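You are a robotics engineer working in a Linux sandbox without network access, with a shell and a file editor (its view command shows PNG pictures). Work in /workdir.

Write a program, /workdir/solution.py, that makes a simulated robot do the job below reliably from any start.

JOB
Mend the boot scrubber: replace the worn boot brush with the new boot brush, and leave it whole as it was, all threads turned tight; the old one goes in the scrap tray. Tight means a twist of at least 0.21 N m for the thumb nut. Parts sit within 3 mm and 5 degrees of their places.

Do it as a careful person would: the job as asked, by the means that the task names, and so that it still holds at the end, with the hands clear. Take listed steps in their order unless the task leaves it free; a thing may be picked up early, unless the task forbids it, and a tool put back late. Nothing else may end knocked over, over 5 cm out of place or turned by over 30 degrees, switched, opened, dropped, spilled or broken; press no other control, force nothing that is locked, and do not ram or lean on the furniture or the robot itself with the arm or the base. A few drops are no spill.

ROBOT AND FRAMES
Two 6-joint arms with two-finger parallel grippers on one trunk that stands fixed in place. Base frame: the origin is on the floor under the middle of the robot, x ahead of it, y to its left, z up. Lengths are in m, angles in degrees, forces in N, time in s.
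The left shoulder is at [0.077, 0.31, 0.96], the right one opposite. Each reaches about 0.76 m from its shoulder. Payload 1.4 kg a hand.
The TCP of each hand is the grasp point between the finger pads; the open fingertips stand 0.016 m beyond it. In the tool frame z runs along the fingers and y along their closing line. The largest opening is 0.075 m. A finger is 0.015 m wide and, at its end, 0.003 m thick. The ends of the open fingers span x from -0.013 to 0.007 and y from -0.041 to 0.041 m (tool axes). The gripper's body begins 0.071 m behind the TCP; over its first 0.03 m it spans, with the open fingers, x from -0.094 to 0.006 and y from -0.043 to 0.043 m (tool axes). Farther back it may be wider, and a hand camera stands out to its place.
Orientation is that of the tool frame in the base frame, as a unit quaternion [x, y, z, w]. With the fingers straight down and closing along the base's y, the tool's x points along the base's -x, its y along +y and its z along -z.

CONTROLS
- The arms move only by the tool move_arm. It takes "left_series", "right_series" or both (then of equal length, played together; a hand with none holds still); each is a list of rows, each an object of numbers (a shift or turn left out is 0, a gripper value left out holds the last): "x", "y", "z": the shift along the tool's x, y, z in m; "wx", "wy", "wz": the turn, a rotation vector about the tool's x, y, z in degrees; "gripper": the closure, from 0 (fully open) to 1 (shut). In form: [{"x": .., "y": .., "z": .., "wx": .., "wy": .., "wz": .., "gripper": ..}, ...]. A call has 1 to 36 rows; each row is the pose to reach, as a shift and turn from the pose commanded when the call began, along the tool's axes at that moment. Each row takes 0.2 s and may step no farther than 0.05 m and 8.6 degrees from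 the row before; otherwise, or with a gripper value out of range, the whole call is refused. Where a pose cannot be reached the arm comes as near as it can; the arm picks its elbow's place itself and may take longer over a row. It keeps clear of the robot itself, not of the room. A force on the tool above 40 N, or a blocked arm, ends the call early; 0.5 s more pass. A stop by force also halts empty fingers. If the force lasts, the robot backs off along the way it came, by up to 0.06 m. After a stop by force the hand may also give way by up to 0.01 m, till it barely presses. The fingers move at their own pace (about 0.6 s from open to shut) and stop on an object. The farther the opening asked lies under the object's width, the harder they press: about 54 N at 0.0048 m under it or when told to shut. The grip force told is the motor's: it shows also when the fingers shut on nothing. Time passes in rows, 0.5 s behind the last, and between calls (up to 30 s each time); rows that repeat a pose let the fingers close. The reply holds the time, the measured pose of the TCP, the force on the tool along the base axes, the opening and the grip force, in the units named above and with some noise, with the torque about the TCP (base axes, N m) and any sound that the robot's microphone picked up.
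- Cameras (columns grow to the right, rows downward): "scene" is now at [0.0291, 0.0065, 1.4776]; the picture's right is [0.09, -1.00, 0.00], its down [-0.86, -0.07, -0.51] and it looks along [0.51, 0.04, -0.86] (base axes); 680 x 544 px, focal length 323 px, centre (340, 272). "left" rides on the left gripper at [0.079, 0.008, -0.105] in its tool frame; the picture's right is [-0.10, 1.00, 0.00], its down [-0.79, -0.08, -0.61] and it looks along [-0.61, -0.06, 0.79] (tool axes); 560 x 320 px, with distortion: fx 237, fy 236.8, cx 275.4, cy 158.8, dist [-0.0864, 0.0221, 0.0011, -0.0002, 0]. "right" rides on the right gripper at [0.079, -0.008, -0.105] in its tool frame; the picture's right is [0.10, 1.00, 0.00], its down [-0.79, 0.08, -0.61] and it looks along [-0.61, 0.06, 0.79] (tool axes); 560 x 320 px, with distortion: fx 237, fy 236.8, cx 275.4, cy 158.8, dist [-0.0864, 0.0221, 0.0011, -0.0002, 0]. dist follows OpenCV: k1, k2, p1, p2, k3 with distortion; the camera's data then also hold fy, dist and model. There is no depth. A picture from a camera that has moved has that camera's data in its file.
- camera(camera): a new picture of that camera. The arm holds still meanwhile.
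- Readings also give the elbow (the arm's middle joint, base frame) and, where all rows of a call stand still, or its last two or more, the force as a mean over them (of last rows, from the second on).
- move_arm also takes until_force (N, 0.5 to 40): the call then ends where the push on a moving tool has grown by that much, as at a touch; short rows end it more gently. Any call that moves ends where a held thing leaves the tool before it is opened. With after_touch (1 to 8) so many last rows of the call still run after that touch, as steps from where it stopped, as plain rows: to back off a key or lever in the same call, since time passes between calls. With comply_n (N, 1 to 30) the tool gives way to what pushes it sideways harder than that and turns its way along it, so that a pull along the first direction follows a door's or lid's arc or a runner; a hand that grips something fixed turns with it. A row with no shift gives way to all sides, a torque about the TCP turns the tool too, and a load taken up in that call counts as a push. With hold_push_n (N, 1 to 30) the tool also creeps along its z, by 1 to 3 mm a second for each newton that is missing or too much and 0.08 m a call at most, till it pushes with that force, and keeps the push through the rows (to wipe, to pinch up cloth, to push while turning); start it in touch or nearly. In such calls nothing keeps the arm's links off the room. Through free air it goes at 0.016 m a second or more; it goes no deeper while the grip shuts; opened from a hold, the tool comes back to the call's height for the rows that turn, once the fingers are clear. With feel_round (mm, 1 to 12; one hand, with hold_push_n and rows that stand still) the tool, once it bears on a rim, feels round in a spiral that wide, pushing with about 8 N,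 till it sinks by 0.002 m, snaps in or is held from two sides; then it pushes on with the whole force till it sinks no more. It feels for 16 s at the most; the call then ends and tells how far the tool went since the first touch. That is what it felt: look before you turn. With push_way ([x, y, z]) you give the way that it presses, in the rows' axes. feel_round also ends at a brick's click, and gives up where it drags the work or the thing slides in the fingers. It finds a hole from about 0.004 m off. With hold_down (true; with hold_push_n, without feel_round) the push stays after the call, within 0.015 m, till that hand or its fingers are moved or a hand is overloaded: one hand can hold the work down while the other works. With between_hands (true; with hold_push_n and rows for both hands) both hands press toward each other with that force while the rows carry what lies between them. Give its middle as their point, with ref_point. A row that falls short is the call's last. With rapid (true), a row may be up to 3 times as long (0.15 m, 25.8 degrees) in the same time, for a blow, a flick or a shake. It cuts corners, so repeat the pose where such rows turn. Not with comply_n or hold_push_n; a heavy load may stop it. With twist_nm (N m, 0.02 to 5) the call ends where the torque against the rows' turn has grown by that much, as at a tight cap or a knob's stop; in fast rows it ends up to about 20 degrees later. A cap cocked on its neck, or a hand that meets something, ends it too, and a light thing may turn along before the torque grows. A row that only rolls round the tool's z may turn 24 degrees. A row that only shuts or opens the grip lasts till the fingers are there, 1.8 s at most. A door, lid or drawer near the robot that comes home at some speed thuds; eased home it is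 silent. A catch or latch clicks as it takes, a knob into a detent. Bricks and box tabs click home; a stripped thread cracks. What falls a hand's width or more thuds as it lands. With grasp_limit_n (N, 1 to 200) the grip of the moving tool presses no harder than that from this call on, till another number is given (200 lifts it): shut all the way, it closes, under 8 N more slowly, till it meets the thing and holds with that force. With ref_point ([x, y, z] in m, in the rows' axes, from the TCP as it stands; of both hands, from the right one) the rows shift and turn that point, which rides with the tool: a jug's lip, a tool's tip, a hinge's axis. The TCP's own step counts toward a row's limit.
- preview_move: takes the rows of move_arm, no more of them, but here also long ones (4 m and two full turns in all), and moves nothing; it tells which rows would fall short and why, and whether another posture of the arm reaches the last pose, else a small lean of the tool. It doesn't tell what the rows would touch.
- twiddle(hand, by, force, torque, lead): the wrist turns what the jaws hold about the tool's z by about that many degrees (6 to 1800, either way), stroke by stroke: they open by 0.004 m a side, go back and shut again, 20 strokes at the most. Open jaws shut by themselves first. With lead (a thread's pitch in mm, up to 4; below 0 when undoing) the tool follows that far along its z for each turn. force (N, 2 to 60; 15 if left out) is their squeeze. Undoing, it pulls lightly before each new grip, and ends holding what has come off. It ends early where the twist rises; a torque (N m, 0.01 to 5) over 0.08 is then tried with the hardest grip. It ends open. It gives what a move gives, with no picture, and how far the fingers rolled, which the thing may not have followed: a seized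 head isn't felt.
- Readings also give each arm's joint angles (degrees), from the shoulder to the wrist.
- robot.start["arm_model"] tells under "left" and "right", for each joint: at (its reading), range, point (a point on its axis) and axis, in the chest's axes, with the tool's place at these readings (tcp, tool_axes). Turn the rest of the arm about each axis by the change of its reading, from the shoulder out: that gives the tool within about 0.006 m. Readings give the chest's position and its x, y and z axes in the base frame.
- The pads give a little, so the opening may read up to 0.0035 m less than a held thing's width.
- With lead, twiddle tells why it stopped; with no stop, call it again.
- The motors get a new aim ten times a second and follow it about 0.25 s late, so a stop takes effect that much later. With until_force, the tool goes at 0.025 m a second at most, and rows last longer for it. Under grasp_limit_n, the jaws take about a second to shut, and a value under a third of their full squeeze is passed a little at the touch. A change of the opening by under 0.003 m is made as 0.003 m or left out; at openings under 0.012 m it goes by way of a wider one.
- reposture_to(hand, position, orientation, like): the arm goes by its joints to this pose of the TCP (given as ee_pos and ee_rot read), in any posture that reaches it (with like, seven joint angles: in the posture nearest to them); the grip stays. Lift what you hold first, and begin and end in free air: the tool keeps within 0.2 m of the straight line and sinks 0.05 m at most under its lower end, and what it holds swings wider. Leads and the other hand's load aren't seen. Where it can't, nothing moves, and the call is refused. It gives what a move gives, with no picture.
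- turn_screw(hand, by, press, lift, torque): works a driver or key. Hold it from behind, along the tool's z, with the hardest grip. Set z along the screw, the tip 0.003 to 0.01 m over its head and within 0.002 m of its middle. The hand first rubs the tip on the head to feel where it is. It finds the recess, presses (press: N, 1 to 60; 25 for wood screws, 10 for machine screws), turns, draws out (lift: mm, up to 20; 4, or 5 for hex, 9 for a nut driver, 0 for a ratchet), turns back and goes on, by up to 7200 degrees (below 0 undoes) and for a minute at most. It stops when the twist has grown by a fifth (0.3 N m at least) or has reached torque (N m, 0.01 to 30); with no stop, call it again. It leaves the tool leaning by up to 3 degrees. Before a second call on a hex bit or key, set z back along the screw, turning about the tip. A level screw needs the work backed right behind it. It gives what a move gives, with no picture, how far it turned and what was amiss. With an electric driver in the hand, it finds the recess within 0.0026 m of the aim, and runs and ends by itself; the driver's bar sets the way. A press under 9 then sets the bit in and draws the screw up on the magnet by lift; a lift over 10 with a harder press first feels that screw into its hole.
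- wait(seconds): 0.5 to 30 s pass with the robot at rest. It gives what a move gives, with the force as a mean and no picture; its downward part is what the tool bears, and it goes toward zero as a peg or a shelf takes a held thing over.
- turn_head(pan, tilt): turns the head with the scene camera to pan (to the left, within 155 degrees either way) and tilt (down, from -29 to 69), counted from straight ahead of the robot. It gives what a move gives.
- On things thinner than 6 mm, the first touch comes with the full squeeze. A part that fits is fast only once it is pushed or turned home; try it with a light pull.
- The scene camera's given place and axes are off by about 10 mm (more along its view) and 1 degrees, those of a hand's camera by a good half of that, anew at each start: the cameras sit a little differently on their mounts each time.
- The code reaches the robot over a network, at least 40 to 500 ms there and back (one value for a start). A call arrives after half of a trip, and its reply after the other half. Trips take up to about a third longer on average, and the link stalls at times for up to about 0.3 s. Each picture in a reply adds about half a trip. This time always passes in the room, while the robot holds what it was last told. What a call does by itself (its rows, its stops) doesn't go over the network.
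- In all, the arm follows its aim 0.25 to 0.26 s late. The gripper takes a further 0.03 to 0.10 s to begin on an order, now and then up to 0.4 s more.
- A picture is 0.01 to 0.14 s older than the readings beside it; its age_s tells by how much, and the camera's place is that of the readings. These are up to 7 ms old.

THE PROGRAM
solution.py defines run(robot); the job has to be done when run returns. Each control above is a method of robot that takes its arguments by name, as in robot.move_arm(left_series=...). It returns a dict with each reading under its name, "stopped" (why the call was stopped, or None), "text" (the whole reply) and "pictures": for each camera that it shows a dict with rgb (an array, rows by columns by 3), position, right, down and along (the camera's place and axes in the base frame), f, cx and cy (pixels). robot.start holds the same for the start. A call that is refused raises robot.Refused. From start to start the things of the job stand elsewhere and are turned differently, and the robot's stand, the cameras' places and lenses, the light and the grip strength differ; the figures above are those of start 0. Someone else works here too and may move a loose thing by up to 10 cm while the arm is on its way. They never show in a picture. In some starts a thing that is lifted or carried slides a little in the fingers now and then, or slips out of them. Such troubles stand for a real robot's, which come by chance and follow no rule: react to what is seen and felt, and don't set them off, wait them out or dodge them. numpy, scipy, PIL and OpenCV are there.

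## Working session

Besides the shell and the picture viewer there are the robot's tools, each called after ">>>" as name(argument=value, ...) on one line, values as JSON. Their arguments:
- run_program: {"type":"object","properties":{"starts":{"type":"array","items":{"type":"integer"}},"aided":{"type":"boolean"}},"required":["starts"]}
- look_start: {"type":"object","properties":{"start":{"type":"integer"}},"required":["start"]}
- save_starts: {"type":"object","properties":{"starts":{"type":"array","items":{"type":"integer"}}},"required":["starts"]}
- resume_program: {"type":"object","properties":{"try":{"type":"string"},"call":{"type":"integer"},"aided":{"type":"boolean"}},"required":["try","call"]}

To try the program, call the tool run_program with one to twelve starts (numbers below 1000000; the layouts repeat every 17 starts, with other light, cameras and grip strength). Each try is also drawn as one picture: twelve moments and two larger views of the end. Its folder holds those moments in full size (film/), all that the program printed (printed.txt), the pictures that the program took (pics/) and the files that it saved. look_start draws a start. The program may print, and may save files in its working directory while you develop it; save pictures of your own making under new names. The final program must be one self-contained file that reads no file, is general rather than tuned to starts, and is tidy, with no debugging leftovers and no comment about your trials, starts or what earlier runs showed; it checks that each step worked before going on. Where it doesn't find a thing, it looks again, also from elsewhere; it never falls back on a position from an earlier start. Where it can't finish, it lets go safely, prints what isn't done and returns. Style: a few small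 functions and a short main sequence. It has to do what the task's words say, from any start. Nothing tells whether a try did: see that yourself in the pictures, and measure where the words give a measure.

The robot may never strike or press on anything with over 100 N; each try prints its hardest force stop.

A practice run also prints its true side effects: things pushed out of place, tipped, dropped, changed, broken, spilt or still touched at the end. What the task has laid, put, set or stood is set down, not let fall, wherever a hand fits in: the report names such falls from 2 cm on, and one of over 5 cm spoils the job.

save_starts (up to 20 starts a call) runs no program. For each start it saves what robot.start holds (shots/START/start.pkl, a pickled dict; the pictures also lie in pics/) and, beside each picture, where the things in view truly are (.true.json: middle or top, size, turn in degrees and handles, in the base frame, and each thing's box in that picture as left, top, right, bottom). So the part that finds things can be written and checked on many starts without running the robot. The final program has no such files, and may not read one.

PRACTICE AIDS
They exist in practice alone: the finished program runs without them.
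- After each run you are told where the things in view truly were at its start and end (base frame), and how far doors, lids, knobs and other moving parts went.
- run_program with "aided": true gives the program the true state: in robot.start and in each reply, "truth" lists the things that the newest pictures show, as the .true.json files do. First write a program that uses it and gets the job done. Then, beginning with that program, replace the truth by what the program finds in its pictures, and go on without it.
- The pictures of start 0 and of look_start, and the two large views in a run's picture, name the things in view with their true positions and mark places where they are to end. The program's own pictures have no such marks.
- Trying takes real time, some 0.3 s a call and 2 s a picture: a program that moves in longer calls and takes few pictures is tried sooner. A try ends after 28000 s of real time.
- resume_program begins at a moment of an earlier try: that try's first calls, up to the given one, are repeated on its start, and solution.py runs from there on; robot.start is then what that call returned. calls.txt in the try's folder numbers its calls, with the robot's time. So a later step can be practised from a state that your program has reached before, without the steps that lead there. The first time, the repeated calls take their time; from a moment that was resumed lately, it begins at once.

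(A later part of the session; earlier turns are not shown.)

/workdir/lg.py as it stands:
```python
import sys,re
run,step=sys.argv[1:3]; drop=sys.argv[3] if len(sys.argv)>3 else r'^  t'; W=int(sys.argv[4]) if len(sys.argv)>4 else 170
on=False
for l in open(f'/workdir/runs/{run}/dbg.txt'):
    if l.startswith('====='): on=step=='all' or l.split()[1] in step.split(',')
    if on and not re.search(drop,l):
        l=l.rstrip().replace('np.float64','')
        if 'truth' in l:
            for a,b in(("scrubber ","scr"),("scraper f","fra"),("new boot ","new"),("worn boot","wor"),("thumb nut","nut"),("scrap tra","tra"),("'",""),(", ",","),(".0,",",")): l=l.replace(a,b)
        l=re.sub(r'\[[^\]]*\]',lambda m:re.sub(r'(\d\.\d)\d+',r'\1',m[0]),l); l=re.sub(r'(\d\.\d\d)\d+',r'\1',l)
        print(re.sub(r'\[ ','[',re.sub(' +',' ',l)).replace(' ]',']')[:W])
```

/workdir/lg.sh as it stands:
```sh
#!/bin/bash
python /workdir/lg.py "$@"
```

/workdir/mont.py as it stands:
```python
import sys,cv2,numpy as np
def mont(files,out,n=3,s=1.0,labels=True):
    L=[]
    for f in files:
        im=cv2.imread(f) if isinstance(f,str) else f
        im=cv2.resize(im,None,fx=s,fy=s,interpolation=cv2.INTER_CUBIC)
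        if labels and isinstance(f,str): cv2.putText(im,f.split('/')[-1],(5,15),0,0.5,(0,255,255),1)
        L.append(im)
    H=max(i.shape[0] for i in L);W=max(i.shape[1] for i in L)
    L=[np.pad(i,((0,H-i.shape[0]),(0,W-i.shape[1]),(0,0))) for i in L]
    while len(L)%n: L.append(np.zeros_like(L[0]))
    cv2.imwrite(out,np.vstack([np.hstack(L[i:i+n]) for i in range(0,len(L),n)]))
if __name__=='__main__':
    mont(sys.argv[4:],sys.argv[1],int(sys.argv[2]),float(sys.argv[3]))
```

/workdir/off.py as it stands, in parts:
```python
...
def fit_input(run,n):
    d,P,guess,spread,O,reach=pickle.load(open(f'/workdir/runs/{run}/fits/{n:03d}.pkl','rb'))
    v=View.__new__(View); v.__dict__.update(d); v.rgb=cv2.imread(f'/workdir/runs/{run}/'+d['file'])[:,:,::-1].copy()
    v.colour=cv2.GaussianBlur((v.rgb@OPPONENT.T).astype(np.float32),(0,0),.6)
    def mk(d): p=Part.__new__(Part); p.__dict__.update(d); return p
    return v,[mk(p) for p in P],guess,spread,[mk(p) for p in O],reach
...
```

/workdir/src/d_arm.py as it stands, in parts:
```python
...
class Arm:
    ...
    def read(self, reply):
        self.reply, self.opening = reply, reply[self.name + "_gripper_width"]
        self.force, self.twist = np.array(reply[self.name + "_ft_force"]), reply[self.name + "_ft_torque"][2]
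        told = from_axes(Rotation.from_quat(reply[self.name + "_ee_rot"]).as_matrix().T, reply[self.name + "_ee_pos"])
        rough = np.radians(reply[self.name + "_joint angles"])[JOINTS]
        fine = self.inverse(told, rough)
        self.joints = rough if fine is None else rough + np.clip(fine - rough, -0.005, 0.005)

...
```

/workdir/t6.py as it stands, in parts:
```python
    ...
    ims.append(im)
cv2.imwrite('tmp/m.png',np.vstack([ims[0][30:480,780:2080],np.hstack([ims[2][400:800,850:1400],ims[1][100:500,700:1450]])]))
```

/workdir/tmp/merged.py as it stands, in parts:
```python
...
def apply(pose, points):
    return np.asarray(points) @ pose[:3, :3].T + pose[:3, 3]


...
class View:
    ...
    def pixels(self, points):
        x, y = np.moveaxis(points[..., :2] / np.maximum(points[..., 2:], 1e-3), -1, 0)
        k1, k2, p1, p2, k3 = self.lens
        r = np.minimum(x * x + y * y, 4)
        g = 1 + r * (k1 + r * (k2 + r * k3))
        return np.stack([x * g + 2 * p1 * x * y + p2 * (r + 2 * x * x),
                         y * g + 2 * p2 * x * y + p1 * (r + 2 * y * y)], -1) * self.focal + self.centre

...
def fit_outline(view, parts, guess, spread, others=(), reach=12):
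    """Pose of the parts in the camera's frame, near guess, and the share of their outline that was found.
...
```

>>> run_program(starts=[50,51,52,53,54,56,58,59,60,61,62,65], aided=true)

```text
start 50: the program ran to its end; ended at 1093 s after 675 calls; force stops 0; side effects: none; picture: runs/023_start50/film.png
truly, at the start (base frame, m): scrubber base middle [0.39, -0.082, 0.819], turned -104.0 degrees; new boot brush middle [0.395, 0.171, 0.802], turned -162.0 degrees; scraper frame middle [0.39, -0.082, 0.828], turned -104.0 degrees; thumb nut middle [0.42, 0.039, 0.828], turned -104.0 degrees; thumb nut middle [0.361, -0.203, 0.828], turned -104.0 degrees; worn boot brush middle [0.39, -0.082, 0.818], turned -104.0 degrees; scrap top [0.368, -0.345, 0.784], turned -90.0 degrees; scrap tray middle [0.368, -0.345, 0.795], turned -90.0 degrees; right bench drawer middle [0.406, -0.287, 0.662], slid to 0.0 (shut 0.0, open 0.33); olive duster middle [0.606, 0.334, 0.793], its own corners [[0.668, 0.396, 0.781], [0.549, 0.375, 0.782], [0.549, 0.304, 0.782], [0.67, 0.298, 0.782]], 36% lying open; sole brush middle [0.55, -0.48, 0.797], turned -70.0 degrees; school shoe middle [0.621, 0.475, 0.815], turned 4.0 degrees; middle bench drawer middle [0.406, 0.22, 0.662], slid to 0.0 (shut 0.0, open 0.33); scrubber leaflet middle [0.651, -0.063, 0.913], turned -90.0 degrees; school shoe middle [0.619, 0.585, 0.815], turned 4.0 degrees
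truly, at the end (base frame, m): scrubber base middle [0.39, -0.082, 0.819], turned -104.0 degrees; new boot brush middle [0.389, -0.082, 0.821], turned 76.0 degrees; scraper frame middle [0.39, -0.082, 0.828], turned -103.0 degrees; thumb nut middle [0.42, 0.04, 0.828], turned 165.0 degrees; thumb nut middle [0.36, -0.203, 0.828], turned -167.0 degrees; worn boot brush middle [0.365, -0.346, 0.803], turned 179.0 degrees; scrap top [0.368, -0.345, 0.784], turned -90.0 degrees; scrap tray middle [0.368, -0.345, 0.795], turned -90.0 degrees; right bench drawer middle [0.406, -0.287, 0.662], slid to 0.0 (shut 0.0, open 0.33); sole brush middle [0.55, -0.48, 0.797], turned -70.0 degrees; middle bench drawer middle [0.406, 0.22, 0.662], slid to 0.0 (shut 0.0, open 0.33); olive duster middle [0.606, 0.334, 0.793], its own corners [[0.668, 0.396, 0.781], [0.549, 0.375, 0.782], [0.549, 0.304, 0.782], [0.67, 0.298, 0.782]], 36% lying open
truly, parts that move: right bench drawer slides from 0 (shut) to 330 (open) mm: 0 at the start, 0 to 0 on the way, 0 at the end; middle bench drawer slides from 0 (shut) to 330 (open) mm: 0 at the start, 0 to 0 on the way, 0 at the end; right small cupboard door turns from 0 (shut) to 112 (open) degrees: 0 at the start, 0 to 0 on the way, 0 at the end; left bench drawer slides from 0 (shut) to 330 (open) mm: 0 at the start, 0 to 0 on the way, 0 at the end; left small cupboard door turns from 0 (shut) to 112 (open) degrees: 0 at the start, 0 to 0 on the way, 0 at the end
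Trying again: the scraper frame does not go into its place.

start 51: the program ran to its end; ended at 1098 s after 556 calls; force stops 0; side effects: none; picture: runs/023_start51/film.png
truly, at the start (base frame, m): scrubber base middle [0.438, -0.03, 0.819], turned -102.0 degrees; new boot brush middle [0.424, 0.309, 0.802], turned -112.0 degrees; scraper frame middle [0.438, -0.03, 0.828], turned -102.0 degrees; thumb nut middle [0.464, 0.092, 0.828], turned -102.0 degrees; thumb nut middle [0.411, -0.152, 0.828], turned -102.0 degrees; worn boot brush middle [0.438, -0.03, 0.818], turned -102.0 degrees; scrap top [0.442, -0.294, 0.784], turned -91.0 degrees; scrap tray middle [0.442, -0.294, 0.795], turned -91.0 degrees; right bench drawer middle [0.456, -0.237, 0.662], slid to 0.0 (shut 0.0, open 0.33); middle bench drawer middle [0.456, 0.27, 0.662], slid to 0.0 (shut 0.0, open 0.33)
truly, at the end (base frame, m): scrubber base middle [0.437, -0.03, 0.819], turned -102.0 degrees; new boot brush middle [0.438, -0.03, 0.821], turned 78.0 degrees; scraper frame middle [0.437, -0.031, 0.828], turned -102.0 degrees; thumb nut middle [0.463, 0.093, 0.828], turned 141.0 degrees; thumb nut middle [0.411, -0.152, 0.828], turned -143.0 degrees; worn boot brush middle [0.446, -0.296, 0.803], turned 178.0 degrees; scrap top [0.442, -0.294, 0.784], turned -91.0 degrees; scrap tray middle [0.442, -0.294, 0.795], turned -91.0 degrees; sole brush middle [0.6, -0.43, 0.797], turned -70.0 degrees; right bench drawer middle [0.456, -0.237, 0.662], slid to 0.0 (shut 0.0, open 0.33); middle bench drawer middle [0.456, 0.27, 0.662], slid to 0.0 (shut 0.0, open 0.33)
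truly, parts that move: right bench drawer slides from 0 (shut) to 330 (open) mm: 0 at the start, 0 to 0 on the way, 0 at the end; middle bench drawer slides from 0 (shut) to 330 (open) mm: 0 at the start, 0 to 0 on the way, 0 at the end; left bench drawer slides from 0 (shut) to 330 (open) mm: 0 at the start, 0 to 0 on the way, 0 at the end; left small cupboard door turns from 0 (shut) to 112 (open) degrees: 0 at the start, 0 to 0 on the way, 0 at the end; right small cupboard door turns from 0 (shut) to 112 (open) degrees: 0 at the start, 0 to 0 on the way, 0 at the end

start 52: the program ran to its end; ended at 1046 s after 538 calls; force stops 0; side effects: none; picture: runs/023_start52/film.png
truly, at the start (base frame, m): scrubber base middle [0.304, 0.086, 0.819], turned -95.0 degrees; new boot brush middle [0.388, 0.396, 0.802], turned 9.0 degrees; scraper frame middle [0.304, 0.086, 0.828], turned -95.0 degrees; thumb nut middle [0.314, 0.211, 0.828], turned -95.0 degrees; thumb nut middle [0.293, -0.039, 0.828], turned -95.0 degrees; worn boot brush middle [0.304, 0.086, 0.818], turned -95.0 degrees; scrap top [0.353, -0.177, 0.784], turned -87.0 degrees; sole brush middle [0.5, -0.33, 0.797], turned -70.0 degrees; scrap tray middle [0.353, -0.177, 0.795], turned -87.0 degrees; steel water bowl middle [0.68, -0.355, 0.813], turned -90.0 degrees; olive duster middle [0.556, 0.484, 0.793], its own corners [[0.618, 0.546, 0.781], [0.499, 0.525, 0.782], [0.499, 0.455, 0.782], [0.62, 0.449, 0.782]], 36% lying open; scrubber leaflet middle [0.599, 0.058, 0.913], turned -90.0 degrees; left small cupboard door middle [0.724, 0.209, 1.002], turned to 0.0 degrees (shut 0.0, open 112.0); right small cupboard door middle [0.724, -0.069, 1.002], turned to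 0.0 degrees (shut 0.0, open 112.0)
truly, at the end (base frame, m): scrubber base middle [0.303, 0.086, 0.819], turned -95.0 degrees; new boot brush middle [0.303, 0.085, 0.821], turned -95.0 degrees; scraper frame middle [0.303, 0.085, 0.828], turned -95.0 degrees; thumb nut middle [0.314, 0.21, 0.828], turned 149.0 degrees; thumb nut middle [0.293, -0.039, 0.828], turned 175.0 degrees; worn boot brush middle [0.352, -0.177, 0.803], turned -177.0 degrees; scrap top [0.353, -0.177, 0.784], turned -87.0 degrees; scrap tray middle [0.353, -0.177, 0.795], turned -87.0 degrees; sole brush middle [0.5, -0.33, 0.797], turned -70.0 degrees; olive duster middle [0.556, 0.484, 0.793], its own corners [[0.618, 0.546, 0.781], [0.499, 0.525, 0.782], [0.499, 0.455, 0.782], [0.62, 0.449, 0.782]], 36% lying open; right bench drawer middle [0.356, -0.137, 0.662], slid to 0.0 (shut 0.0, open 0.33)
truly, parts that move: left small cupboard door turns from 0 (shut) to 112 (open) degrees: 0 at the start, 0 to 0 on the way, 0 at the end; right small cupboard door turns from 0 (shut) to 112 (open) degrees: 0 at the start, 0 to 0 on the way, 0 at the end; right bench drawer slides from 0 (shut) to 330 (open) mm: 0 at the start, 0 to 0 on the way, 0 at the end; middle bench drawer slides from 0 (shut) to 330 (open) mm: 0 at the start, 0 to 0 on the way, 0 at the end

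start 53: the program ran to its end; ended at 952 s after 596 calls; force stops 0; side effects: none; picture: runs/023_start53/film.png
truly, at the start (base frame, m): scrubber base middle [0.399, 0.114, 0.819], turned -91.0 degrees; new boot brush middle [0.426, 0.403, 0.802], turned 35.0 degrees; scraper frame middle [0.399, 0.114, 0.828], turned -91.0 degrees; thumb nut middle [0.402, 0.239, 0.828], turned -91.0 degrees; thumb nut middle [0.396, -0.011, 0.828], turned -91.0 degrees; worn boot brush middle [0.399, 0.114, 0.818], turned -91.0 degrees; scrap top [0.37, -0.197, 0.784], turned -84.0 degrees; scrap tray middle [0.37, -0.197, 0.795], turned -84.0 degrees; sole brush middle [0.55, -0.33, 0.797], turned -70.0 degrees; right bench drawer middle [0.406, -0.137, 0.662], slid to 0.0 (shut 0.0, open 0.33); steel water bowl middle [0.73, -0.355, 0.813], turned -90.0 degrees; middle bench drawer middle [0.406, 0.37, 0.662], slid to 0.0 (shut 0.0, open 0.33); scrubber leaflet middle [0.645, 0.079, 0.913], turned -88.0 degrees; olive duster middle [0.606, 0.484, 0.793], its own corners [[0.668, 0.546, 0.781], [0.549, 0.525, 0.782], [0.549, 0.455, 0.782], [0.67, 0.449, 0.782]], 36% lying open
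truly, at the end (base frame, m): scrubber base middle [0.399, 0.114, 0.819], turned -91.0 degrees; new boot brush middle [0.4, 0.114, 0.821], turned -91.0 degrees; scraper frame middle [0.399, 0.113, 0.828], turned -92.0 degrees; thumb nut middle [0.402, 0.239, 0.828], turned 152.0 degrees; thumb nut middle [0.396, -0.011, 0.828], turned -178.0 degrees; worn boot brush middle [0.37, -0.201, 0.803], turned -175.0 degrees; scrap top [0.37, -0.197, 0.784], turned -84.0 degrees; scrap tray middle [0.37, -0.197, 0.795], turned -84.0 degrees; sole brush middle [0.55, -0.33, 0.797], turned -70.0 degrees; middle bench drawer middle [0.406, 0.37, 0.662], slid to 0.0 (shut 0.0, open 0.33); right bench drawer middle [0.406, -0.137, 0.662], slid to 0.0 (shut 0.0, open 0.33)
truly, parts that move: right bench drawer slides from 0 (shut) to 330 (open) mm: 0 at the start, 0 to 0 on the way, 0 at the end; middle bench drawer slides from 0 (shut) to 330 (open) mm: 0 at the start, 0 to 0 on the way, 0 at the end; left small cupboard door turns from 0 (shut) to 112 (open) degrees: 0 at the start, 0 to 0 on the way, 0 at the end; right small cupboard door turns from 0 (shut) to 112 (open) degrees: 0 at the start, 0 to 0 on the way, 0 at the end
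Trying again: the scraper frame has moved.

start 54: the program ran to its end; ended at 954 s after 541 calls; force stops 0; side effects: none; picture: runs/023_start54/film.png
truly, at the start (base frame, m): scrubber base middle [0.452, 0.017, 0.819], turned -87.0 degrees; new boot brush middle [0.511, 0.273, 0.802], turned 10.0 degrees; scraper frame middle [0.452, 0.017, 0.828], turned -87.0 degrees; thumb nut middle [0.444, 0.142, 0.828], turned -87.0 degrees; thumb nut middle [0.459, -0.108, 0.828], turned -87.0 degrees; worn boot brush middle [0.452, 0.017, 0.818], turned -87.0 degrees; scrap top [0.432, -0.292, 0.784], turned -89.0 degrees; scrap tray middle [0.432, -0.292, 0.795], turned -89.0 degrees; right bench drawer middle [0.456, -0.237, 0.662], slid to 0.0 (shut 0.0, open 0.33); scrubber leaflet middle [0.69, -0.092, 0.913], turned -87.0 degrees; middle bench drawer middle [0.456, 0.27, 0.662], slid to 0.0 (shut 0.0, open 0.33)
truly, at the end (base frame, m): scrubber base middle [0.452, 0.017, 0.819], turned -87.0 degrees; new boot brush middle [0.451, 0.017, 0.821], turned -87.0 degrees; scraper frame middle [0.451, 0.016, 0.828], turned -86.0 degrees; thumb nut middle [0.444, 0.142, 0.828], turned -156.0 degrees; thumb nut middle [0.459, -0.108, 0.828], turned 166.0 degrees; worn boot brush middle [0.431, -0.295, 0.803], turned -180.0 degrees; scrap top [0.432, -0.292, 0.784], turned -89.0 degrees; scrap tray middle [0.432, -0.292, 0.795], turned -89.0 degrees; sole brush middle [0.6, -0.43, 0.797], turned -70.0 degrees; right bench drawer middle [0.456, -0.237, 0.662], slid to 0.0 (shut 0.0, open 0.33); middle bench drawer middle [0.456, 0.27, 0.662], slid to 0.0 (shut 0.0, open 0.33)
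truly, parts that move: right bench drawer slides from 0 (shut) to 330 (open) mm: 0 at the start, 0 to 0 on the way, 0 at the end; middle bench drawer slides from 0 (shut) to 330 (open) mm: 0 at the start, 0 to 0 on the way, 0 at the end; left bench drawer slides from 0 (shut) to 330 (open) mm: 0 at the start, 0 to 0 on the way, 0 at the end; left small cupboard door turns from 0 (shut) to 112 (open) degrees: 0 at the start, 0 to 0 on the way, 0 at the end; right small cupboard door turns from 0 (shut) to 112 (open) degrees: 0 at the start, 0 to 0 on the way, 0 at the end

start 56: the program ran to its end; ended at 816 s after 512 calls; force stops 0; side effects: none; picture: runs/023_start56/film.png
truly, at the start (base frame, m): scrubber base middle [0.428, 0.099, 0.819], turned -100.0 degrees; new boot brush middle [0.454, 0.406, 0.802], turned 123.0 degrees; scraper frame middle [0.428, 0.099, 0.828], turned -100.0 degrees; thumb nut middle [0.449, 0.222, 0.828], turned -100.0 degrees; thumb nut middle [0.407, -0.024, 0.828], turned -100.0 degrees; worn boot brush middle [0.428, 0.099, 0.818], turned -100.0 degrees; scrap top [0.457, -0.183, 0.784], turned -89.0 degrees; scrap tray middle [0.457, -0.183, 0.795], turned -89.0 degrees; right bench drawer middle [0.456, -0.137, 0.662], slid to 0.0 (shut 0.0, open 0.33); middle bench drawer middle [0.456, 0.37, 0.662], slid to 0.0 (shut 0.0, open 0.33); scrubber leaflet middle [0.684, 0.122, 0.913], turned -92.0 degrees
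truly, at the end (base frame, m): scrubber base middle [0.428, 0.099, 0.819], turned -100.0 degrees; new boot brush middle [0.428, 0.099, 0.821], turned 80.0 degrees; scraper frame middle [0.428, 0.098, 0.828], turned -100.0 degrees; thumb nut middle [0.449, 0.222, 0.828], turned 165.0 degrees; thumb nut middle [0.407, -0.024, 0.828], turned -151.0 degrees; worn boot brush middle [0.458, -0.185, 0.803], turned -180.0 degrees; scrap top [0.457, -0.183, 0.784], turned -89.0 degrees; scrap tray middle [0.457, -0.183, 0.795], turned -89.0 degrees; sole brush middle [0.6, -0.33, 0.797], turned -70.0 degrees; middle bench drawer middle [0.456, 0.37, 0.662], slid to 0.0 (shut 0.0, open 0.33)
truly, parts that move: right bench drawer slides from 0 (shut) to 330 (open) mm: 0 at the start, 0 to 0 on the way, 0 at the end; middle bench drawer slides from 0 (shut) to 330 (open) mm: 0 at the start, 0 to 0 on the way, 0 at the end; left small cupboard door turns from 0 (shut) to 112 (open) degrees: 0 at the start, 0 to 0 on the way, 0 at the end; right small cupboard door turns from 0 (shut) to 112 (open) degrees: 0 at the start, 0 to 0 on the way, 0 at the end

start 58: the program ran to its end; ended at 1155 s after 678 calls; force stops 0; side effects: none; picture: runs/023_start58/film.png
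truly, at the start (base frame, m): scrubber base middle [0.452, 0.057, 0.819], turned -84.0 degrees; new boot brush middle [0.506, 0.345, 0.802], turned 76.0 degrees; scraper frame middle [0.452, 0.057, 0.828], turned -84.0 degrees; thumb nut middle [0.438, 0.181, 0.828], turned -84.0 degrees; thumb nut middle [0.465, -0.067, 0.828], turned -84.0 degrees; worn boot brush middle [0.452, 0.057, 0.818], turned -84.0 degrees; scrap top [0.415, -0.213, 0.784], turned -88.0 degrees; scrap tray middle [0.415, -0.213, 0.795], turned -88.0 degrees; middle bench drawer middle [0.456, 0.37, 0.662], slid to 0.0 (shut 0.0, open 0.33); right bench drawer middle [0.456, -0.137, 0.662], slid to 0.0 (shut 0.0, open 0.33)
truly, at the end (base frame, m): scrubber base middle [0.452, 0.057, 0.819], turned -84.0 degrees; new boot brush middle [0.452, 0.056, 0.821], turned -84.0 degrees; scraper frame middle [0.452, 0.056, 0.828], turned -84.0 degrees; thumb nut middle [0.439, 0.181, 0.828], turned -175.0 degrees; thumb nut middle [0.466, -0.067, 0.828], turned 150.0 degrees; worn boot brush middle [0.423, -0.212, 0.803], turned -178.0 degrees; scrap top [0.415, -0.213, 0.784], turned -88.0 degrees; scrap tray middle [0.415, -0.213, 0.795], turned -88.0 degrees; middle bench drawer middle [0.456, 0.37, 0.662], slid to 0.0 (shut 0.0, open 0.33); sole brush middle [0.6, -0.33, 0.797], turned -70.0 degrees
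truly, parts that move: middle bench drawer slides from 0 (shut) to 330 (open) mm: 0 at the start, 0 to 0 on the way, 0 at the end; right bench drawer slides from 0 (shut) to 330 (open) mm: 0 at the start, 0 to 0 on the way, 0 at the end; left small cupboard door turns from 0 (shut) to 112 (open) degrees: 0 at the start, 0 to 0 on the way, 0 at the end; right small cupboard door turns from 0 (shut) to 112 (open) degrees: 0 at the start, 0 to 0 on the way, 0 at the end
Trying again: the fingers missed the worn brush.
Trying again: the new brush slipped or met something.
Trying again: the right hand met something.

start 59: the program ran to its end; ended at 1155 s after 701 calls; force stops 0; side effects: none; picture: runs/023_start59/film.png
truly, at the start (base frame, m): scrubber base middle [0.513, 0.036, 0.819], turned -96.0 degrees; new boot brush middle [0.467, 0.331, 0.802], turned -40.0 degrees; scraper frame middle [0.513, 0.036, 0.828], turned -96.0 degrees; thumb nut middle [0.527, 0.16, 0.828], turned -96.0 degrees; thumb nut middle [0.499, -0.088, 0.828], turned -96.0 degrees; worn boot brush middle [0.513, 0.036, 0.818], turned -96.0 degrees; scrap top [0.475, -0.252, 0.784], turned -88.0 degrees; scrap tray middle [0.475, -0.252, 0.795], turned -88.0 degrees; right bench drawer middle [0.506, -0.187, 0.662], slid to 0.0 (shut 0.0, open 0.33)
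truly, at the end (base frame, m): scrubber base middle [0.513, 0.036, 0.819], turned -96.0 degrees; new boot brush middle [0.513, 0.036, 0.821], turned -96.0 degrees; scraper frame middle [0.513, 0.037, 0.828], turned -96.0 degrees; thumb nut middle [0.527, 0.161, 0.828], turned 175.0 degrees; thumb nut middle [0.499, -0.088, 0.828], turned -79.0 degrees; worn boot brush middle [0.474, -0.254, 0.803], turned -179.0 degrees; scrap top [0.475, -0.252, 0.784], turned -88.0 degrees; scrap tray middle [0.475, -0.252, 0.795], turned -88.0 degrees; middle bench drawer middle [0.506, 0.32, 0.662], slid to 0.0 (shut 0.0, open 0.33)
truly, parts that move: right bench drawer slides from 0 (shut) to 330 (open) mm: 0 at the start, 0 to 0 on the way, 0 at the end; middle bench drawer slides from 0 (shut) to 330 (open) mm: 0 at the start, 0 to 0 on the way, 0 at the end; left small cupboard door turns from 0 (shut) to 112 (open) degrees: 0 at the start, 0 to 0 on the way, 0 at the end; right small cupboard door turns from 0 (shut) to 112 (open) degrees: 0 at the start, 0 to 0 on the way, 0 at the end; left bench drawer slides from 0 (shut) to 330 (open) mm: 0 at the start, 0 to 0 on the way, 0 at the end
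Trying again: the left hand met something.
Trying again: the left hand met something.

start 60: the program ran to its end; ended at 398 s after 210 calls; force stops 0; side effects: none; picture: runs/023_start60/film.png
truly, at the start (base frame, m): scrubber base middle [0.423, -0.039, 0.819], turned -99.0 degrees; new boot brush middle [0.487, 0.305, 0.802], turned 71.0 degrees; scraper frame middle [0.423, -0.039, 0.828], turned -99.0 degrees; thumb nut middle [0.443, 0.084, 0.828], turned -99.0 degrees; thumb nut middle [0.403, -0.163, 0.828], turned -99.0 degrees; worn boot brush middle [0.423, -0.039, 0.818], turned -99.0 degrees; scrap top [0.44, -0.295, 0.784], turned -90.0 degrees; scrap tray middle [0.44, -0.295, 0.795], turned -90.0 degrees; right bench drawer middle [0.456, -0.237, 0.662], slid to 0.0 (shut 0.0, open 0.33); scrubber leaflet middle [0.678, -0.03, 0.913], turned -91.0 degrees; middle bench drawer middle [0.456, 0.27, 0.662], slid to 0.0 (shut 0.0, open 0.33); olive duster middle [0.656, 0.384, 0.793], its own corners [[0.718, 0.446, 0.781], [0.599, 0.425, 0.782], [0.599, 0.354, 0.782], [0.72, 0.348, 0.782]], 36% lying open
truly, at the end (base frame, m): scrubber base middle [0.423, -0.039, 0.819], turned -99.0 degrees; new boot brush middle [0.487, 0.305, 0.802], turned 71.0 degrees; scraper frame middle [0.423, -0.039, 0.828], turned -99.0 degrees; thumb nut middle [0.376, 0.093, 0.807], turned -141.0 degrees; thumb nut middle [0.343, -0.151, 0.807], turned -74.0 degrees; worn boot brush middle [0.423, -0.039, 0.818], turned -99.0 degrees; scrap top [0.44, -0.295, 0.784], turned -90.0 degrees; scrap tray middle [0.44, -0.295, 0.795], turned -90.0 degrees; sole brush middle [0.6, -0.43, 0.797], turned -70.0 degrees; right bench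 drawer middle [0.456, -0.237, 0.662], slid to 0.0 (shut 0.0, open 0.33); middle bench drawer middle [0.456, 0.27, 0.662], slid to 0.0 (shut 0.0, open 0.33)
truly, parts that move: right bench drawer slides from 0 (shut) to 330 (open) mm: 0 at the start, 0 to 0 on the way, 0 at the end; middle bench drawer slides from 0 (shut) to 330 (open) mm: 0 at the start, 0 to 0 on the way, 0 at the end; left bench drawer slides from 0 (shut) to 330 (open) mm: 0 at the start, 0 to 0 on the way, 0 at the end; left small cupboard door turns from 0 (shut) to 112 (open) degrees: 0 at the start, 0 to 0 on the way, 0 at the end; right small cupboard door turns from 0 (shut) to 112 (open) degrees: 0 at the start, 0 to 0 on the way, 0 at the end
Trying again: the right nut slipped or met something.
FAILED take off the right nut the right nut is nowhere to be seen

start 61: the program ran to its end; ended at 1019 s after 540 calls; force stops 0; side effects: none; picture: runs/023_start61/film.png
truly, at the start (base frame, m): scrubber base middle [0.368, 0.094, 0.819], turned -93.0 degrees; new boot brush middle [0.36, 0.354, 0.802], turned 12.0 degrees; scraper frame middle [0.368, 0.094, 0.828], turned -93.0 degrees; thumb nut middle [0.375, 0.218, 0.828], turned -93.0 degrees; thumb nut middle [0.361, -0.031, 0.828], turned -93.0 degrees; worn boot brush middle [0.368, 0.094, 0.818], turned -93.0 degrees; scrap top [0.365, -0.188, 0.784], turned -93.0 degrees; scrap tray middle [0.365, -0.188, 0.795], turned -93.0 degrees; middle bench drawer middle [0.406, 0.32, 0.662], slid to 0.0 (shut 0.0, open 0.33); olive duster middle [0.606, 0.434, 0.793], its own corners [[0.668, 0.496, 0.781], [0.55, 0.475, 0.782], [0.549, 0.404, 0.782], [0.67, 0.398, 0.782]], 36% lying open; scrubber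 leaflet middle [0.634, 0.021, 0.913], turned -92.0 degrees; right bench drawer middle [0.406, -0.187, 0.662], slid to 0.0 (shut 0.0, open 0.33)
truly, at the end (base frame, m): scrubber base middle [0.368, 0.094, 0.819], turned -93.0 degrees; new boot brush middle [0.369, 0.093, 0.821], turned -93.0 degrees; scraper frame middle [0.368, 0.094, 0.828], turned -93.0 degrees; thumb nut middle [0.375, 0.219, 0.828], turned 147.0 degrees; thumb nut middle [0.361, -0.031, 0.828], turned -151.0 degrees; worn boot brush middle [0.363, -0.189, 0.803], turned 176.0 degrees; scrap top [0.365, -0.188, 0.784], turned -93.0 degrees; scrap tray middle [0.365, -0.188, 0.795], turned -93.0 degrees; sole brush middle [0.55, -0.38, 0.797], turned -70.0 degrees; middle bench drawer middle [0.406, 0.32, 0.662], slid to 0.0 (shut 0.0, open 0.33); right bench drawer middle [0.406, -0.187, 0.662], slid to 0.0 (shut 0.0, open 0.33); olive duster middle [0.606, 0.434, 0.793], its own corners [[0.668, 0.496, 0.781], [0.55, 0.475, 0.782], [0.549, 0.404, 0.782], [0.67, 0.398, 0.782]], 36% lying open
truly, parts that move: middle bench drawer slides from 0 (shut) to 330 (open) mm: 0 at the start, 0 to 0 on the way, 0 at the end; right bench drawer slides from 0 (shut) to 330 (open) mm: 0 at the start, 0 to 0 on the way, 0 at the end; left small cupboard door turns from 0 (shut) to 112 (open) degrees: 0 at the start, 0 to 0 on the way, 0 at the end; right small cupboard door turns from 0 (shut) to 112 (open) degrees: 0 at the start, 0 to 0 on the way, 0 at the end; left bench drawer slides from 0 (shut) to 330 (open) mm: 0 at the start, 0 to 0 on the way, 0 at the end

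start 62: the program ran to its end; ended at 850 s after 535 calls; force stops 0; side effects: none; picture: runs/023_start62/film.png
truly, at the start (base frame, m): scrubber base middle [0.43, -0.014, 0.819], turned -86.0 degrees; new boot brush middle [0.472, 0.306, 0.802], turned 108.0 degrees; scraper frame middle [0.43, -0.014, 0.828], turned -86.0 degrees; thumb nut middle [0.422, 0.111, 0.828], turned -86.0 degrees; thumb nut middle [0.438, -0.138, 0.828], turned -86.0 degrees; worn boot brush middle [0.43, -0.014, 0.818], turned -86.0 degrees; scrap top [0.424, -0.345, 0.784], turned -97.0 degrees; scrap tray middle [0.424, -0.345, 0.795], turned -97.0 degrees; middle bench drawer middle [0.456, 0.27, 0.662], slid to 0.0 (shut 0.0, open 0.33); right bench drawer middle [0.456, -0.237, 0.662], slid to 0.0 (shut 0.0, open 0.33)
truly, at the end (base frame, m): scrubber base middle [0.43, -0.014, 0.819], turned -87.0 degrees; new boot brush middle [0.43, -0.014, 0.821], turned 94.0 degrees; scraper frame middle [0.429, -0.014, 0.828], turned -87.0 degrees; thumb nut middle [0.422, 0.111, 0.828], turned -178.0 degrees; thumb nut middle [0.437, -0.138, 0.828], turned 172.0 degrees; worn boot brush middle [0.423, -0.346, 0.803], turned 173.0 degrees; scrap top [0.424, -0.345, 0.784], turned -97.0 degrees; scrap tray middle [0.424, -0.345, 0.795], turned -97.0 degrees; sole brush middle [0.6, -0.43, 0.797], turned -70.0 degrees; middle bench drawer middle [0.456, 0.27, 0.662], slid to 0.0 (shut 0.0, open 0.33); right bench drawer middle [0.456, -0.237, 0.662], slid to 0.0 (shut 0.0, open 0.33)
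truly, parts that move: middle bench drawer slides from 0 (shut) to 330 (open) mm: 0 at the start, 0 to 0 on the way, 0 at the end; right bench drawer slides from 0 (shut) to 330 (open) mm: 0 at the start, 0 to 0 on the way, 0 at the end; left bench drawer slides from 0 (shut) to 330 (open) mm: 0 at the start, 0 to 0 on the way, 0 at the end; left small cupboard door turns from 0 (shut) to 112 (open) degrees: 0 at the start, 0 to 0 on the way, 0 at the end; right small cupboard door turns from 0 (shut) to 112 (open) degrees: 0 at the start, 0 to 0 on the way, 0 at the end

start 65: the program ran to its end; ended at 416 s after 205 calls; force stops 0; side effects: none; picture: runs/023_start65/film.png
truly, at the start (base frame, m): scrubber base middle [0.333, -0.05, 0.819], turned -77.0 degrees; new boot brush middle [0.357, 0.219, 0.802], turned -3.0 degrees; scraper frame middle [0.333, -0.05, 0.828], turned -77.0 degrees; thumb nut middle [0.306, 0.072, 0.828], turned -77.0 degrees; thumb nut middle [0.361, -0.172, 0.828], turned -77.0 degrees; worn boot brush middle [0.333, -0.05, 0.818], turned -77.0 degrees; scrap top [0.363, -0.329, 0.784], turned -92.0 degrees; scrap tray middle [0.363, -0.329, 0.795], turned -92.0 degrees; scrubber leaflet middle [0.598, -0.085, 0.913], turned -89.0 degrees; right bench drawer middle [0.356, -0.287, 0.662], slid to 0.0 (shut 0.0, open 0.33); middle bench drawer middle [0.356, 0.22, 0.662], slid to 0.0 (shut 0.0, open 0.33); sole brush middle [0.5, -0.48, 0.797], turned -70.0 degrees; olive duster middle [0.556, 0.334, 0.793], its own corners [[0.618, 0.396, 0.781], [0.499, 0.375, 0.782], [0.499, 0.304, 0.782], [0.62, 0.298, 0.782]], 36% lying open
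truly, at the end (base frame, m): scrubber base middle [0.333, -0.05, 0.819], turned -77.0 degrees; new boot brush middle [0.357, 0.219, 0.802], turned -3.0 degrees; scraper frame middle [0.333, -0.05, 0.828], turned -77.0 degrees; thumb nut middle [0.242, 0.058, 0.807], turned -110.0 degrees; thumb nut middle [0.284, -0.176, 0.807], turned -153.0 degrees; worn boot brush middle [0.333, -0.05, 0.818], turned -77.0 degrees; scrap top [0.363, -0.329, 0.784], turned -92.0 degrees; scrap tray middle [0.363, -0.329, 0.795], turned -92.0 degrees; sole brush middle [0.5, -0.48, 0.797], turned -70.0 degrees; right bench drawer middle [0.356, -0.287, 0.662], slid to 0.0 (shut 0.0, open 0.33); olive duster middle [0.556, 0.334, 0.793], its own corners [[0.618, 0.396, 0.781], [0.499, 0.375, 0.782], [0.499, 0.304, 0.782], [0.62, 0.298, 0.782]], 36% lying open; school shoe middle [0.571, 0.475, 0.815], turned 4.0 degrees
truly, parts that move: right bench drawer slides from 0 (shut) to 330 (open) mm: 0 at the start, 0 to 0 on the way, 0 at the end; middle bench drawer slides from 0 (shut) to 330 (open) mm: 0 at the start, 0 to 0 on the way, 0 at the end; left small cupboard door turns from 0 (shut) to 112 (open) degrees: 0 at the start, 0 to 0 on the way, -0 at the end; right small cupboard door turns from 0 (shut) to 112 (open) degrees: 0 at the start, 0 to 0 on the way, -0 at the end; left bench drawer slides from 0 (shut) to 330 (open) mm: 0 at the start, 0 to 0 on the way, 0 at the end
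Trying again: the right nut slipped or met something.
Trying again: the right nut is not where it was.
FAILED take off the right nut neither arm can bring the right nut to its place
```

```bash
cd /workdir; for s in 60 65; do ./lg.sh 023_start$s 2 '^look right nut 0\.[0-3]' 170 | grep -B6 -A40 -m1 MISHAP | grep -v '^cand.* 0\.[0-3][0-9]* \[' | cut -c1-175 | head -38; echo; done
```

```text
 t352.4 r n 12 [391.9 -175.4 848.1] F [1. 0.9 -1.2] Tz -0.04 w 31.7 g 55.1 {'rapid': True}
 t353.6 r n 1 [391.0 -176.1 855.3] F [3. 1.5 -2.4] Tz -0.07 w 31.7 g 54.7
pull 11.02
 t354.7 r n 2 [388.0 -177.6 862.0] F [-1.2 -1.5 -1.7] Tz -0.03 w 31.7 g 54.8
look right nut 0.95 [1.6 0.8 0.4 -0.0 -0.6 0.] fit (85, 41)
 t357.8 r n 11 [330.4 -163.8 866.9] F [1.1 0. -2.] Tz 0.04 w 0.0 g 40.8 stopped in row 10 (right hand): the held thing left the tool; the commanded pose is now the measur
MISHAP the right nut slipped or met something
 truth 184 (scr,423,-39,819,-99,0) (new,487,305,802,71,0) (fra,423,-39,828,-99,0) (nut,376,93,807,-141,0) (nut,343,-151,807,-74,0) (wor,423,-39,818,-99,0) (tra,440,-295,7
 t358.8 r n 1 [330.5 -164.1 866.5] F [-0.1 0. -1.] Tz -0.01 w 0.0 g 40.4
 t360.0 r n 2 [330.6 -163.4 861.0] F [-1.3 -0.4 1.5] Tz 0.0 w 0.0 g 39.9
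 t360.9 r n 1 [330.1 -163.5 861.2] F [0.9 0.9 -0.4] Tz 0.05 w 0.0 g 41.0
 t362.3 r n 1 [330.2 -163.8 861.3] F [-0.5 -0.9 -0.5] Tz 0.05 w 49.3 g 0.1
 t363.9 r n 4 [329.8 -164.7 903.5] F [-0.1 -0.4 -1.6] Tz -0.01 w 49.3 g 0.1
 t365.7 r n 5 [410.9 -54.0 966.7] F [-4.4 -4.6 -3.1] Tz 0.02 w 49.3 g 0.1 {'rapid': True}
look scrubber 0.92 [-2.4 1.6 1.9 0.2 0.0 -0.4] fit (86, 309)
look scrubber 0.92 [-2.4 4.7 -0.4 -0.0 -0.0 -0.4] fit (87, 309)
cand 0 0.4 0.92 [416.7 -48.8 779.5]
 t368.5 r n 5 [328.9 -156.5 967.2] F [3.4 2.9 1.9] Tz 0.01 w 49.3 g 0.0 {'rapid': True}
look right nut 1.0 [-0.3 2.2 5.4 -0.0 -0.0 -0.0] fit (89, 28)
cand 0.01 0.61 1.0 [331.6 -160.4 803.7]
look right nut 0.85 [-0.1 -2.4 -1.8 -0.0 0.0 -0.1] fit (93, 13)
cand 0.06 0.47 0.85 [354.4 33.5 838.1]
 t372.2 l n 10 [256.6 601.4 1028.0] F [-1.5 -0.9 -0.8] Tz -0.03 w 49.3 g 0.1 {'rapid': True}
 t374.8 r n 9 [259.1 -380.8 1026.9] F [-0.6 0.9 -2.3] Tz -0.04 w 49.3 g 0.1 {'rapid': True}
look right nut 1.0 [12.0 22.7 -4.3 -0.1 0. -0.0] fit (98, 14)
look right nut 1.0 [-1.4 -0.3 0.7 0.0 0.0 -0.0] fit (99, 12)
cand 0.01 0.63 1.0 [331.4 -157.6 799.0]

 t345.4 r n 12 [355.3 -172.0 848.6] F [3.9 1.4 -0.7] Tz -0.06 w 31.4 g 54.1 {'rapid': True}
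 t346.5 r n 1 [353.8 -173.9 855.4] F [-2.2 -1.2 -2.4] Tz 0.0 w 31.4 g 53.7
pull 10.47
 t347.7 r n 2 [351.6 -175.4 863.1] F [0.8 1. -2.9] Tz 0.02 w 31.4 g 53.6
look right nut 0.98 [1.3 1.7 0.0 -0.0 0.0 -0.] fit (84, 45)
 t351.2 r n 18 [311.3 -184.0 867.5] F [-0.8 0. -0.7] Tz -0.01 w 0.0 g 41.6 stopped in row 9 (right hand): the held thing left the tool; the commanded pose is now the meas
MISHAP the right nut slipped or met something
 truth 179 (scr,333,-50,819,-77,0) (new,357,219,802,-3,0) (fra,333,-50,828,-77,0) (nut,242,58,807,-110,0) (nut,284,-176,807,-153,180) (wor,333,-50,818,-77,0) (tra,363,-32
 t352.3 r n 1 [311.3 -184.0 867.6] F [0.2 0.1 -0.5] Tz 0.05 w 0.0 g 41.6
 t353.4 r n 2 [311.4 -184.2 862.3] F [1.6 1.3 0.7] Tz -0.01 w 0.0 g 42.0
 t354.4 r n 1 [311.3 -184.4 862.5] F [0.2 -0.2 -0.7] Tz 0.03 w 0.0 g 42.0
 t355.8 r n 1 [311.5 -184.2 862.5] F [-0.5 0.5 -0.4] Tz -0.01 w 48.6 g 0.1
 t357.5 r n 4 [310.6 -184.4 904.4] F [-0.2 1. -1.8] Tz 0.0 w 48.6 g 0.1
 t359.2 r n 5 [325.0 -53.5 963.3] F [-4.2 -5.5 -2.9] Tz 0.06 w 48.6 g 0.0 {'rapid': True}
look scrubber 0.95 [-3.9 1.8 2.0 0.3 0.5 0.1] fit (85, 307)
look scrubber 0.95 [5.0 4.8 0.2 0.2 0.3 0.1] fit (86, 307)
cand 0 0.44 0.95 [328.2 -45.7 780.2]
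 t362.1 r n 5 [309.0 -182.9 968.6] F [3.1 2.7 1.7] Tz -0.01 w 48.6 g 0.0 {'rapid': True}
look right nut 0.88 [1.1 0.5 1.3 0.1 -0.0 -0.4] fit (88, 32)
cand 0.01 0.42 0.88 [278.5 -176.5 799.6]
 t365.7 l n 10 [257.2 599.7 1025.8] F [-3. -4.3 -3.5] Tz 0.07 w 48.6 g 0.1 {'rapid': True}
 t367.9 r n 7 [257.3 -378.4 1027.5] F [-1.8 1.8 -3.7] Tz -0.03 w 48.6 g 0.0 {'rapid': True}
look right nut 0.6 [1.7 -1.4 -0.8 -0.0 -0.0 0.0] fit (95, 10)
cand 0 0.49 0.6 [646.2 -6.5 779.1]
look right nut 0.93 [-0.3 -0.9 0.2 -0. -0.0 0.0] fit (97, 15)
cand 0.01 0.49 0.93 [276.3 -172.0 798.5]
Exception ignored on flushing sys.stdout:
BrokenPipeError: [Errno 32] Broken pipe
Exception ignored on flushing sys.stdout:
BrokenPipeError: [Errno 32] Broken pipe
```

```bash
cd /workdir && ./lg.sh 023_start65 2 '^  t|^look right nut 0\.[0-3]|^cand' 170 | tail -22 | cut -c1-150; cat > t9.py <<'E'
from off import *
import mont,re
L=[]
def crop(run,n,r=45,s=4):
    v,P,g,sp,O,reach=fit_input(run,n); pose,sh=fit_outline(v,P,g,sp,O,reach)
    c=v.pixels(apply(pose,[[0,0,.012]]))[0]; im=cv2.getRectSubPix(v.rgb[:,:,::-1].copy(),(2*r,2*r),tuple(map(float,c)))
    im=cv2.resize(im,None,fx=s,fy=s,interpolation=cv2.INTER_CUBIC); cv2.putText(im,'%s %d %.2f'%(run[-2:],n,sh),(4,14),0,.5,(255,255,255),1); return im
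ns=[int(m[1]) for m in re.finditer(r'look right nut (?:0\.[6-9]\d*|1\.0) .*fit \((\d+), [2-9]\d\)',open('runs/023_start65/dbg.txt').read())]
print(ns)
L=[crop('023_start65',n) for n in ns[:5]]+[crop('023_start60',89)]
mont.mont(L,'tmp/m.png',3)
E
python t9.py
```

```text
look scrubber 0.95 [5.0 4.8 0.2 0.2 0.3 0.1] fit (86, 307)
look right nut 0.88 [1.1 0.5 1.3 0.1 -0.0 -0.4] fit (88, 32)
look right nut 0.6 [1.7 -1.4 -0.8 -0.0 -0.0 0.0] fit (95, 10)
look right nut 0.93 [-0.3 -0.9 0.2 -0. -0.0 0.0] fit (97, 15)
plan right nut right 40 0 -6.66 -4.45
MISHAP the right nut is not where it was
 truth 195 (scr,333,-50,819,-77,0) (new,357,219,802,-3,0) (fra,333,-50,828,-77,0) (nut,242,58,807,-110,0) (nut,284,-176,807,-153,180) (wor,333,-50,818
look scrubber 0.96 [-2.7 -1.6 1.1 0.0 0.1 -0.3] fit (99, 190)
look scrubber 0.96 [-11.6 1.3 1.4 0.2 0.4 -0.3] fit (100, 192)
look right nut 0.6 [3.4 0.3 -1.3 -0.0 -0.0 -0.0] fit (108, 10)
look right nut 0.6 [3.6 0.1 -1.4 -0.0 -0.0 0.0] fit (110, 10)
FAILED 2 take off the right nut Failed('neither arm can bring the right nut to its place') Traceback (most recent call last):
 File "/workdir/dev.py", line 81, in main
 try: f(w,*a)
 ~^^^^^^
 File "joined", line 1183, in take_off
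 File "joined", line 1062, in bring
 File "joined", line 1051, in persist
 File "joined", line 1060, in move
 File "joined", line 892, in pick
<run_path>.Failed: neither arm can bring the right nut to its place

[84, 88]
```

View /workdir/tmp/m.png

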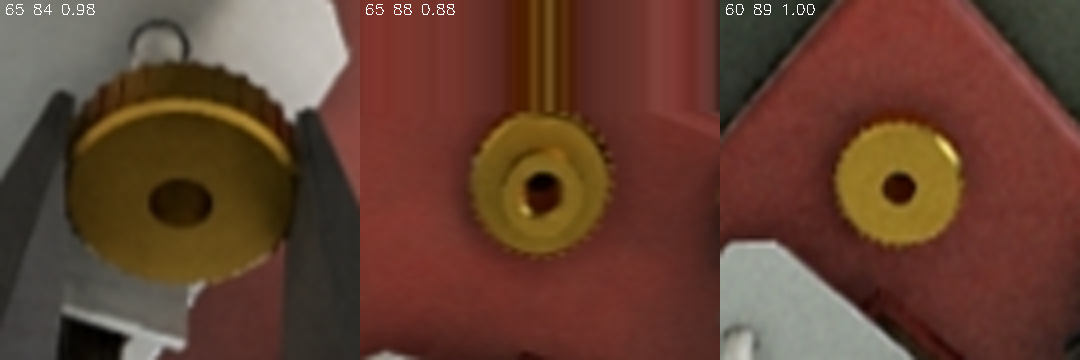

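```bash
cd /workdir && for s in 58 59; do ./lg.sh 023_start$s all '^cand' 128 2>/dev/null | grep -B7 -A1 -E 'MISHAP.*(missed|hand met)' | grep -v '^--' | cut -c1-200; echo; done; ./lg.sh 023_start50 6 '^  t|^cand|^lower|^settle' 110 2>/dev/null | grep -E 'plan|aligned|circled|MISH|truth' | sed -E 's/.*(\(scr[^)]*\)).*(\(fra[^)]*\)).*/\1\2/' | tr '\n' ' ' | fold -w 200
```

```text
look scrubber 0.6 [-1.4 -0.6 1.4 -0.3 0.3 0.4] fit (100, 197)
 t401.0 r n 6 [454.4 67.0 838.4] F [-4.9 -3.1 0.5] Tz 0.03 w 69.6 g 0.0
 t402.2 r n 3 [456.5 65.9 825.7] F [-0.3 0.2 1.3] Tz 0.03 w 69.6 g 0.0
 t403.8 r n 1 [456.2 66.3 823.5] F [2. 0.8 2.] Tz 0.09 w 63.6 g 52.3
 t404.9 r n 1 [456.1 66.3 823.3] F [1.4 0. 0.4] Tz 0.03 w 69.6 g 0.0
 t405.7 r n 1 [456.8 65.8 824.5] F [6.1 3.7 -1.2] Tz -0.01 w 69.6 g 0.1
 t406.8 r n 1 [457.1 65.9 824.8] F [1.5 0.9 1.2] Tz 0.0 w 63.6 g 52.2
MISHAP the fingers missed the worn brush
 truth 237 (scr,452,57,819,-84,0) (new,506,345,802,76,0) (fra,365,410,791,-91,0) (nut,373,176,807,-120,0) (nut,399,-75,807,-126,
 t851.0 r n 17 [477.1 -50.4 863.9] F [6.2 4.4 1.6] Tz 0.0 w 31.7 g 52.0
circled [0.5 1.4 11.3]
 t852.1 r n 2 [480.5 -50.6 873.6] F [2.5 1.6 -0.1] Tz 0.0 w 31.7 g 52.0
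 t853.6 r n 4 [476.5 -51.2 871.3] F [1.9 1.7 -1.5] Tz 0.01 w 31.7 g 51.8
 t855.1 r n 4 [481.1 -47.1 882.0] F [0.3 -0.4 -1.8] Tz 0.0 w 31.7 g 52.0
settle 2 7.8
 t855.9 r n 1 [478.9 -49.5 878.9] F [-5.2 -3.8 -2.2] Tz 0.03 w 31.7 g 52.3
MISHAP the right hand met something
 truth 518 (scr,452,57,819,-84,0) (new,452,56,821,-84,0) (fra,452,56,828,-84,0) (nut,439,181,828,-175,0) (nut,469,-62,862,-67,2)

look scraper frame 0.6 [1.9 0.0 0.0 -0. 0.8 -0.2] fit (120, 289)
 t543.4 l n 5 [517.4 31.2 868.6] F [1. -0.3 -1.4] Tz -0.03 w 59.2 g 58.6
 t544.9 l n 4 [515.0 31.7 859.4] F [-7. 4.2 -3.8] Tz -0.06 w 59.2 g 59.4
settle 2 4.7
 t546.3 l n 4 [519.5 31.6 875.7] F [-2.4 0.4 -3.6] Tz 0.02 w 59.2 g 59.3
settle 3 12.3
 t547.2 l n 1 [521.0 30.6 876.9] F [6.7 -4.1 -2.7] Tz -0.07 w 59.2 g 59.0
MISHAP the left hand met something
 truth 332 (scr,513,36,819,-96,0) (new,513,36,821,-96,0) (fra,519,33,869,-96,2) (nut,457,168,807,-134,0) (nut,433,-80,807,-13,0)
 t740.1 l n 3 [522.6 173.8 872.9] F [-7.6 2. -2.2] Tz -0.03 w 29.6 g 59.0
settle 2 2.9
 t741.4 l n 3 [521.5 174.6 872.9] F [2.8 -0.4 -1.8] Tz 0.01 w 29.6 g 58.8
settle 3 3.1
 t742.6 l n 3 [525.0 173.4 882.8] F [7.4 -2.3 0.4] Tz 0.02 w 29.6 g 58.4
settle 4 7.4
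 t743.5 l n 1 [524.8 174.5 882.1] F [2.6 -0.8 -0.9] Tz 0.04 w 29.6 g 58.4
MISHAP the left hand met something
 truth 459 (scr,513,36,819,-96,0) (new,513,36,821,-96,0) (fra,514,35,828,-96,0) (nut,530,160,869,-107,1) (nut,433,-80,807,-13,0)

plan scraper frame left 10 -0.01 -111.32 -54.87 aligned [-0.4 0.4 30.1] (scr,390,-82,819,-104,0)(fra,382,-82,856,-104,0) circled [2.1 -1.6 25.8] circled [1.9 -1.4 21.9] circled [2.6 -2.4 22.4] circled
 [2.9 -1.2 22.0] aligned [-0.2 0.1 30.3] (scr,390,-82,819,-104,0)(fra,380,-84,857,-104,1) circled [3.0 -2.7 22.1] circled [4.9 -2.8 21.1] circled [6.4 -1.9 21.3] circled [6.9 -0.3 14.] aligned [-0.6 0
.2 30.1] (scr,390,-82,819,-104,0)(fra,381,-82,856,-104,1) circled [3.3 -2. 21.2] circled [3.1 -2.4 20.4] circled [4.7 -2.5 21.1] circled [3.7 -2.4 20.9] aligned [0.1 0.5 27.0] (scr,390,-82,819,-104,0)
(fra,381,-82,853,-104,1) circled [3.3 -2.2 22.9] circled [3.3 -3.4 21.7] circled [3.3 -2.2 21.2] circled [2.3 -3.8 22.1] MISHAP the scraper frame does not go into its place (scr,390,-82,819,-104,0)(fr
a,381,-83,866,-103,2) (scr,390,-82,819,-104,0)(fra,300,370,791,-91,0) plan scraper frame left 10 -0.01 -112.95 -55.19 aligned [0.0 -0.7 30.5] (scr,390,-82,819,-104,0)(fra,390,-83,858,-103,1) circled [
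0.8 0.7 0.8] (scr,390,-82,819,-104,0)(fra,390,-83,828,-103,0) 
```

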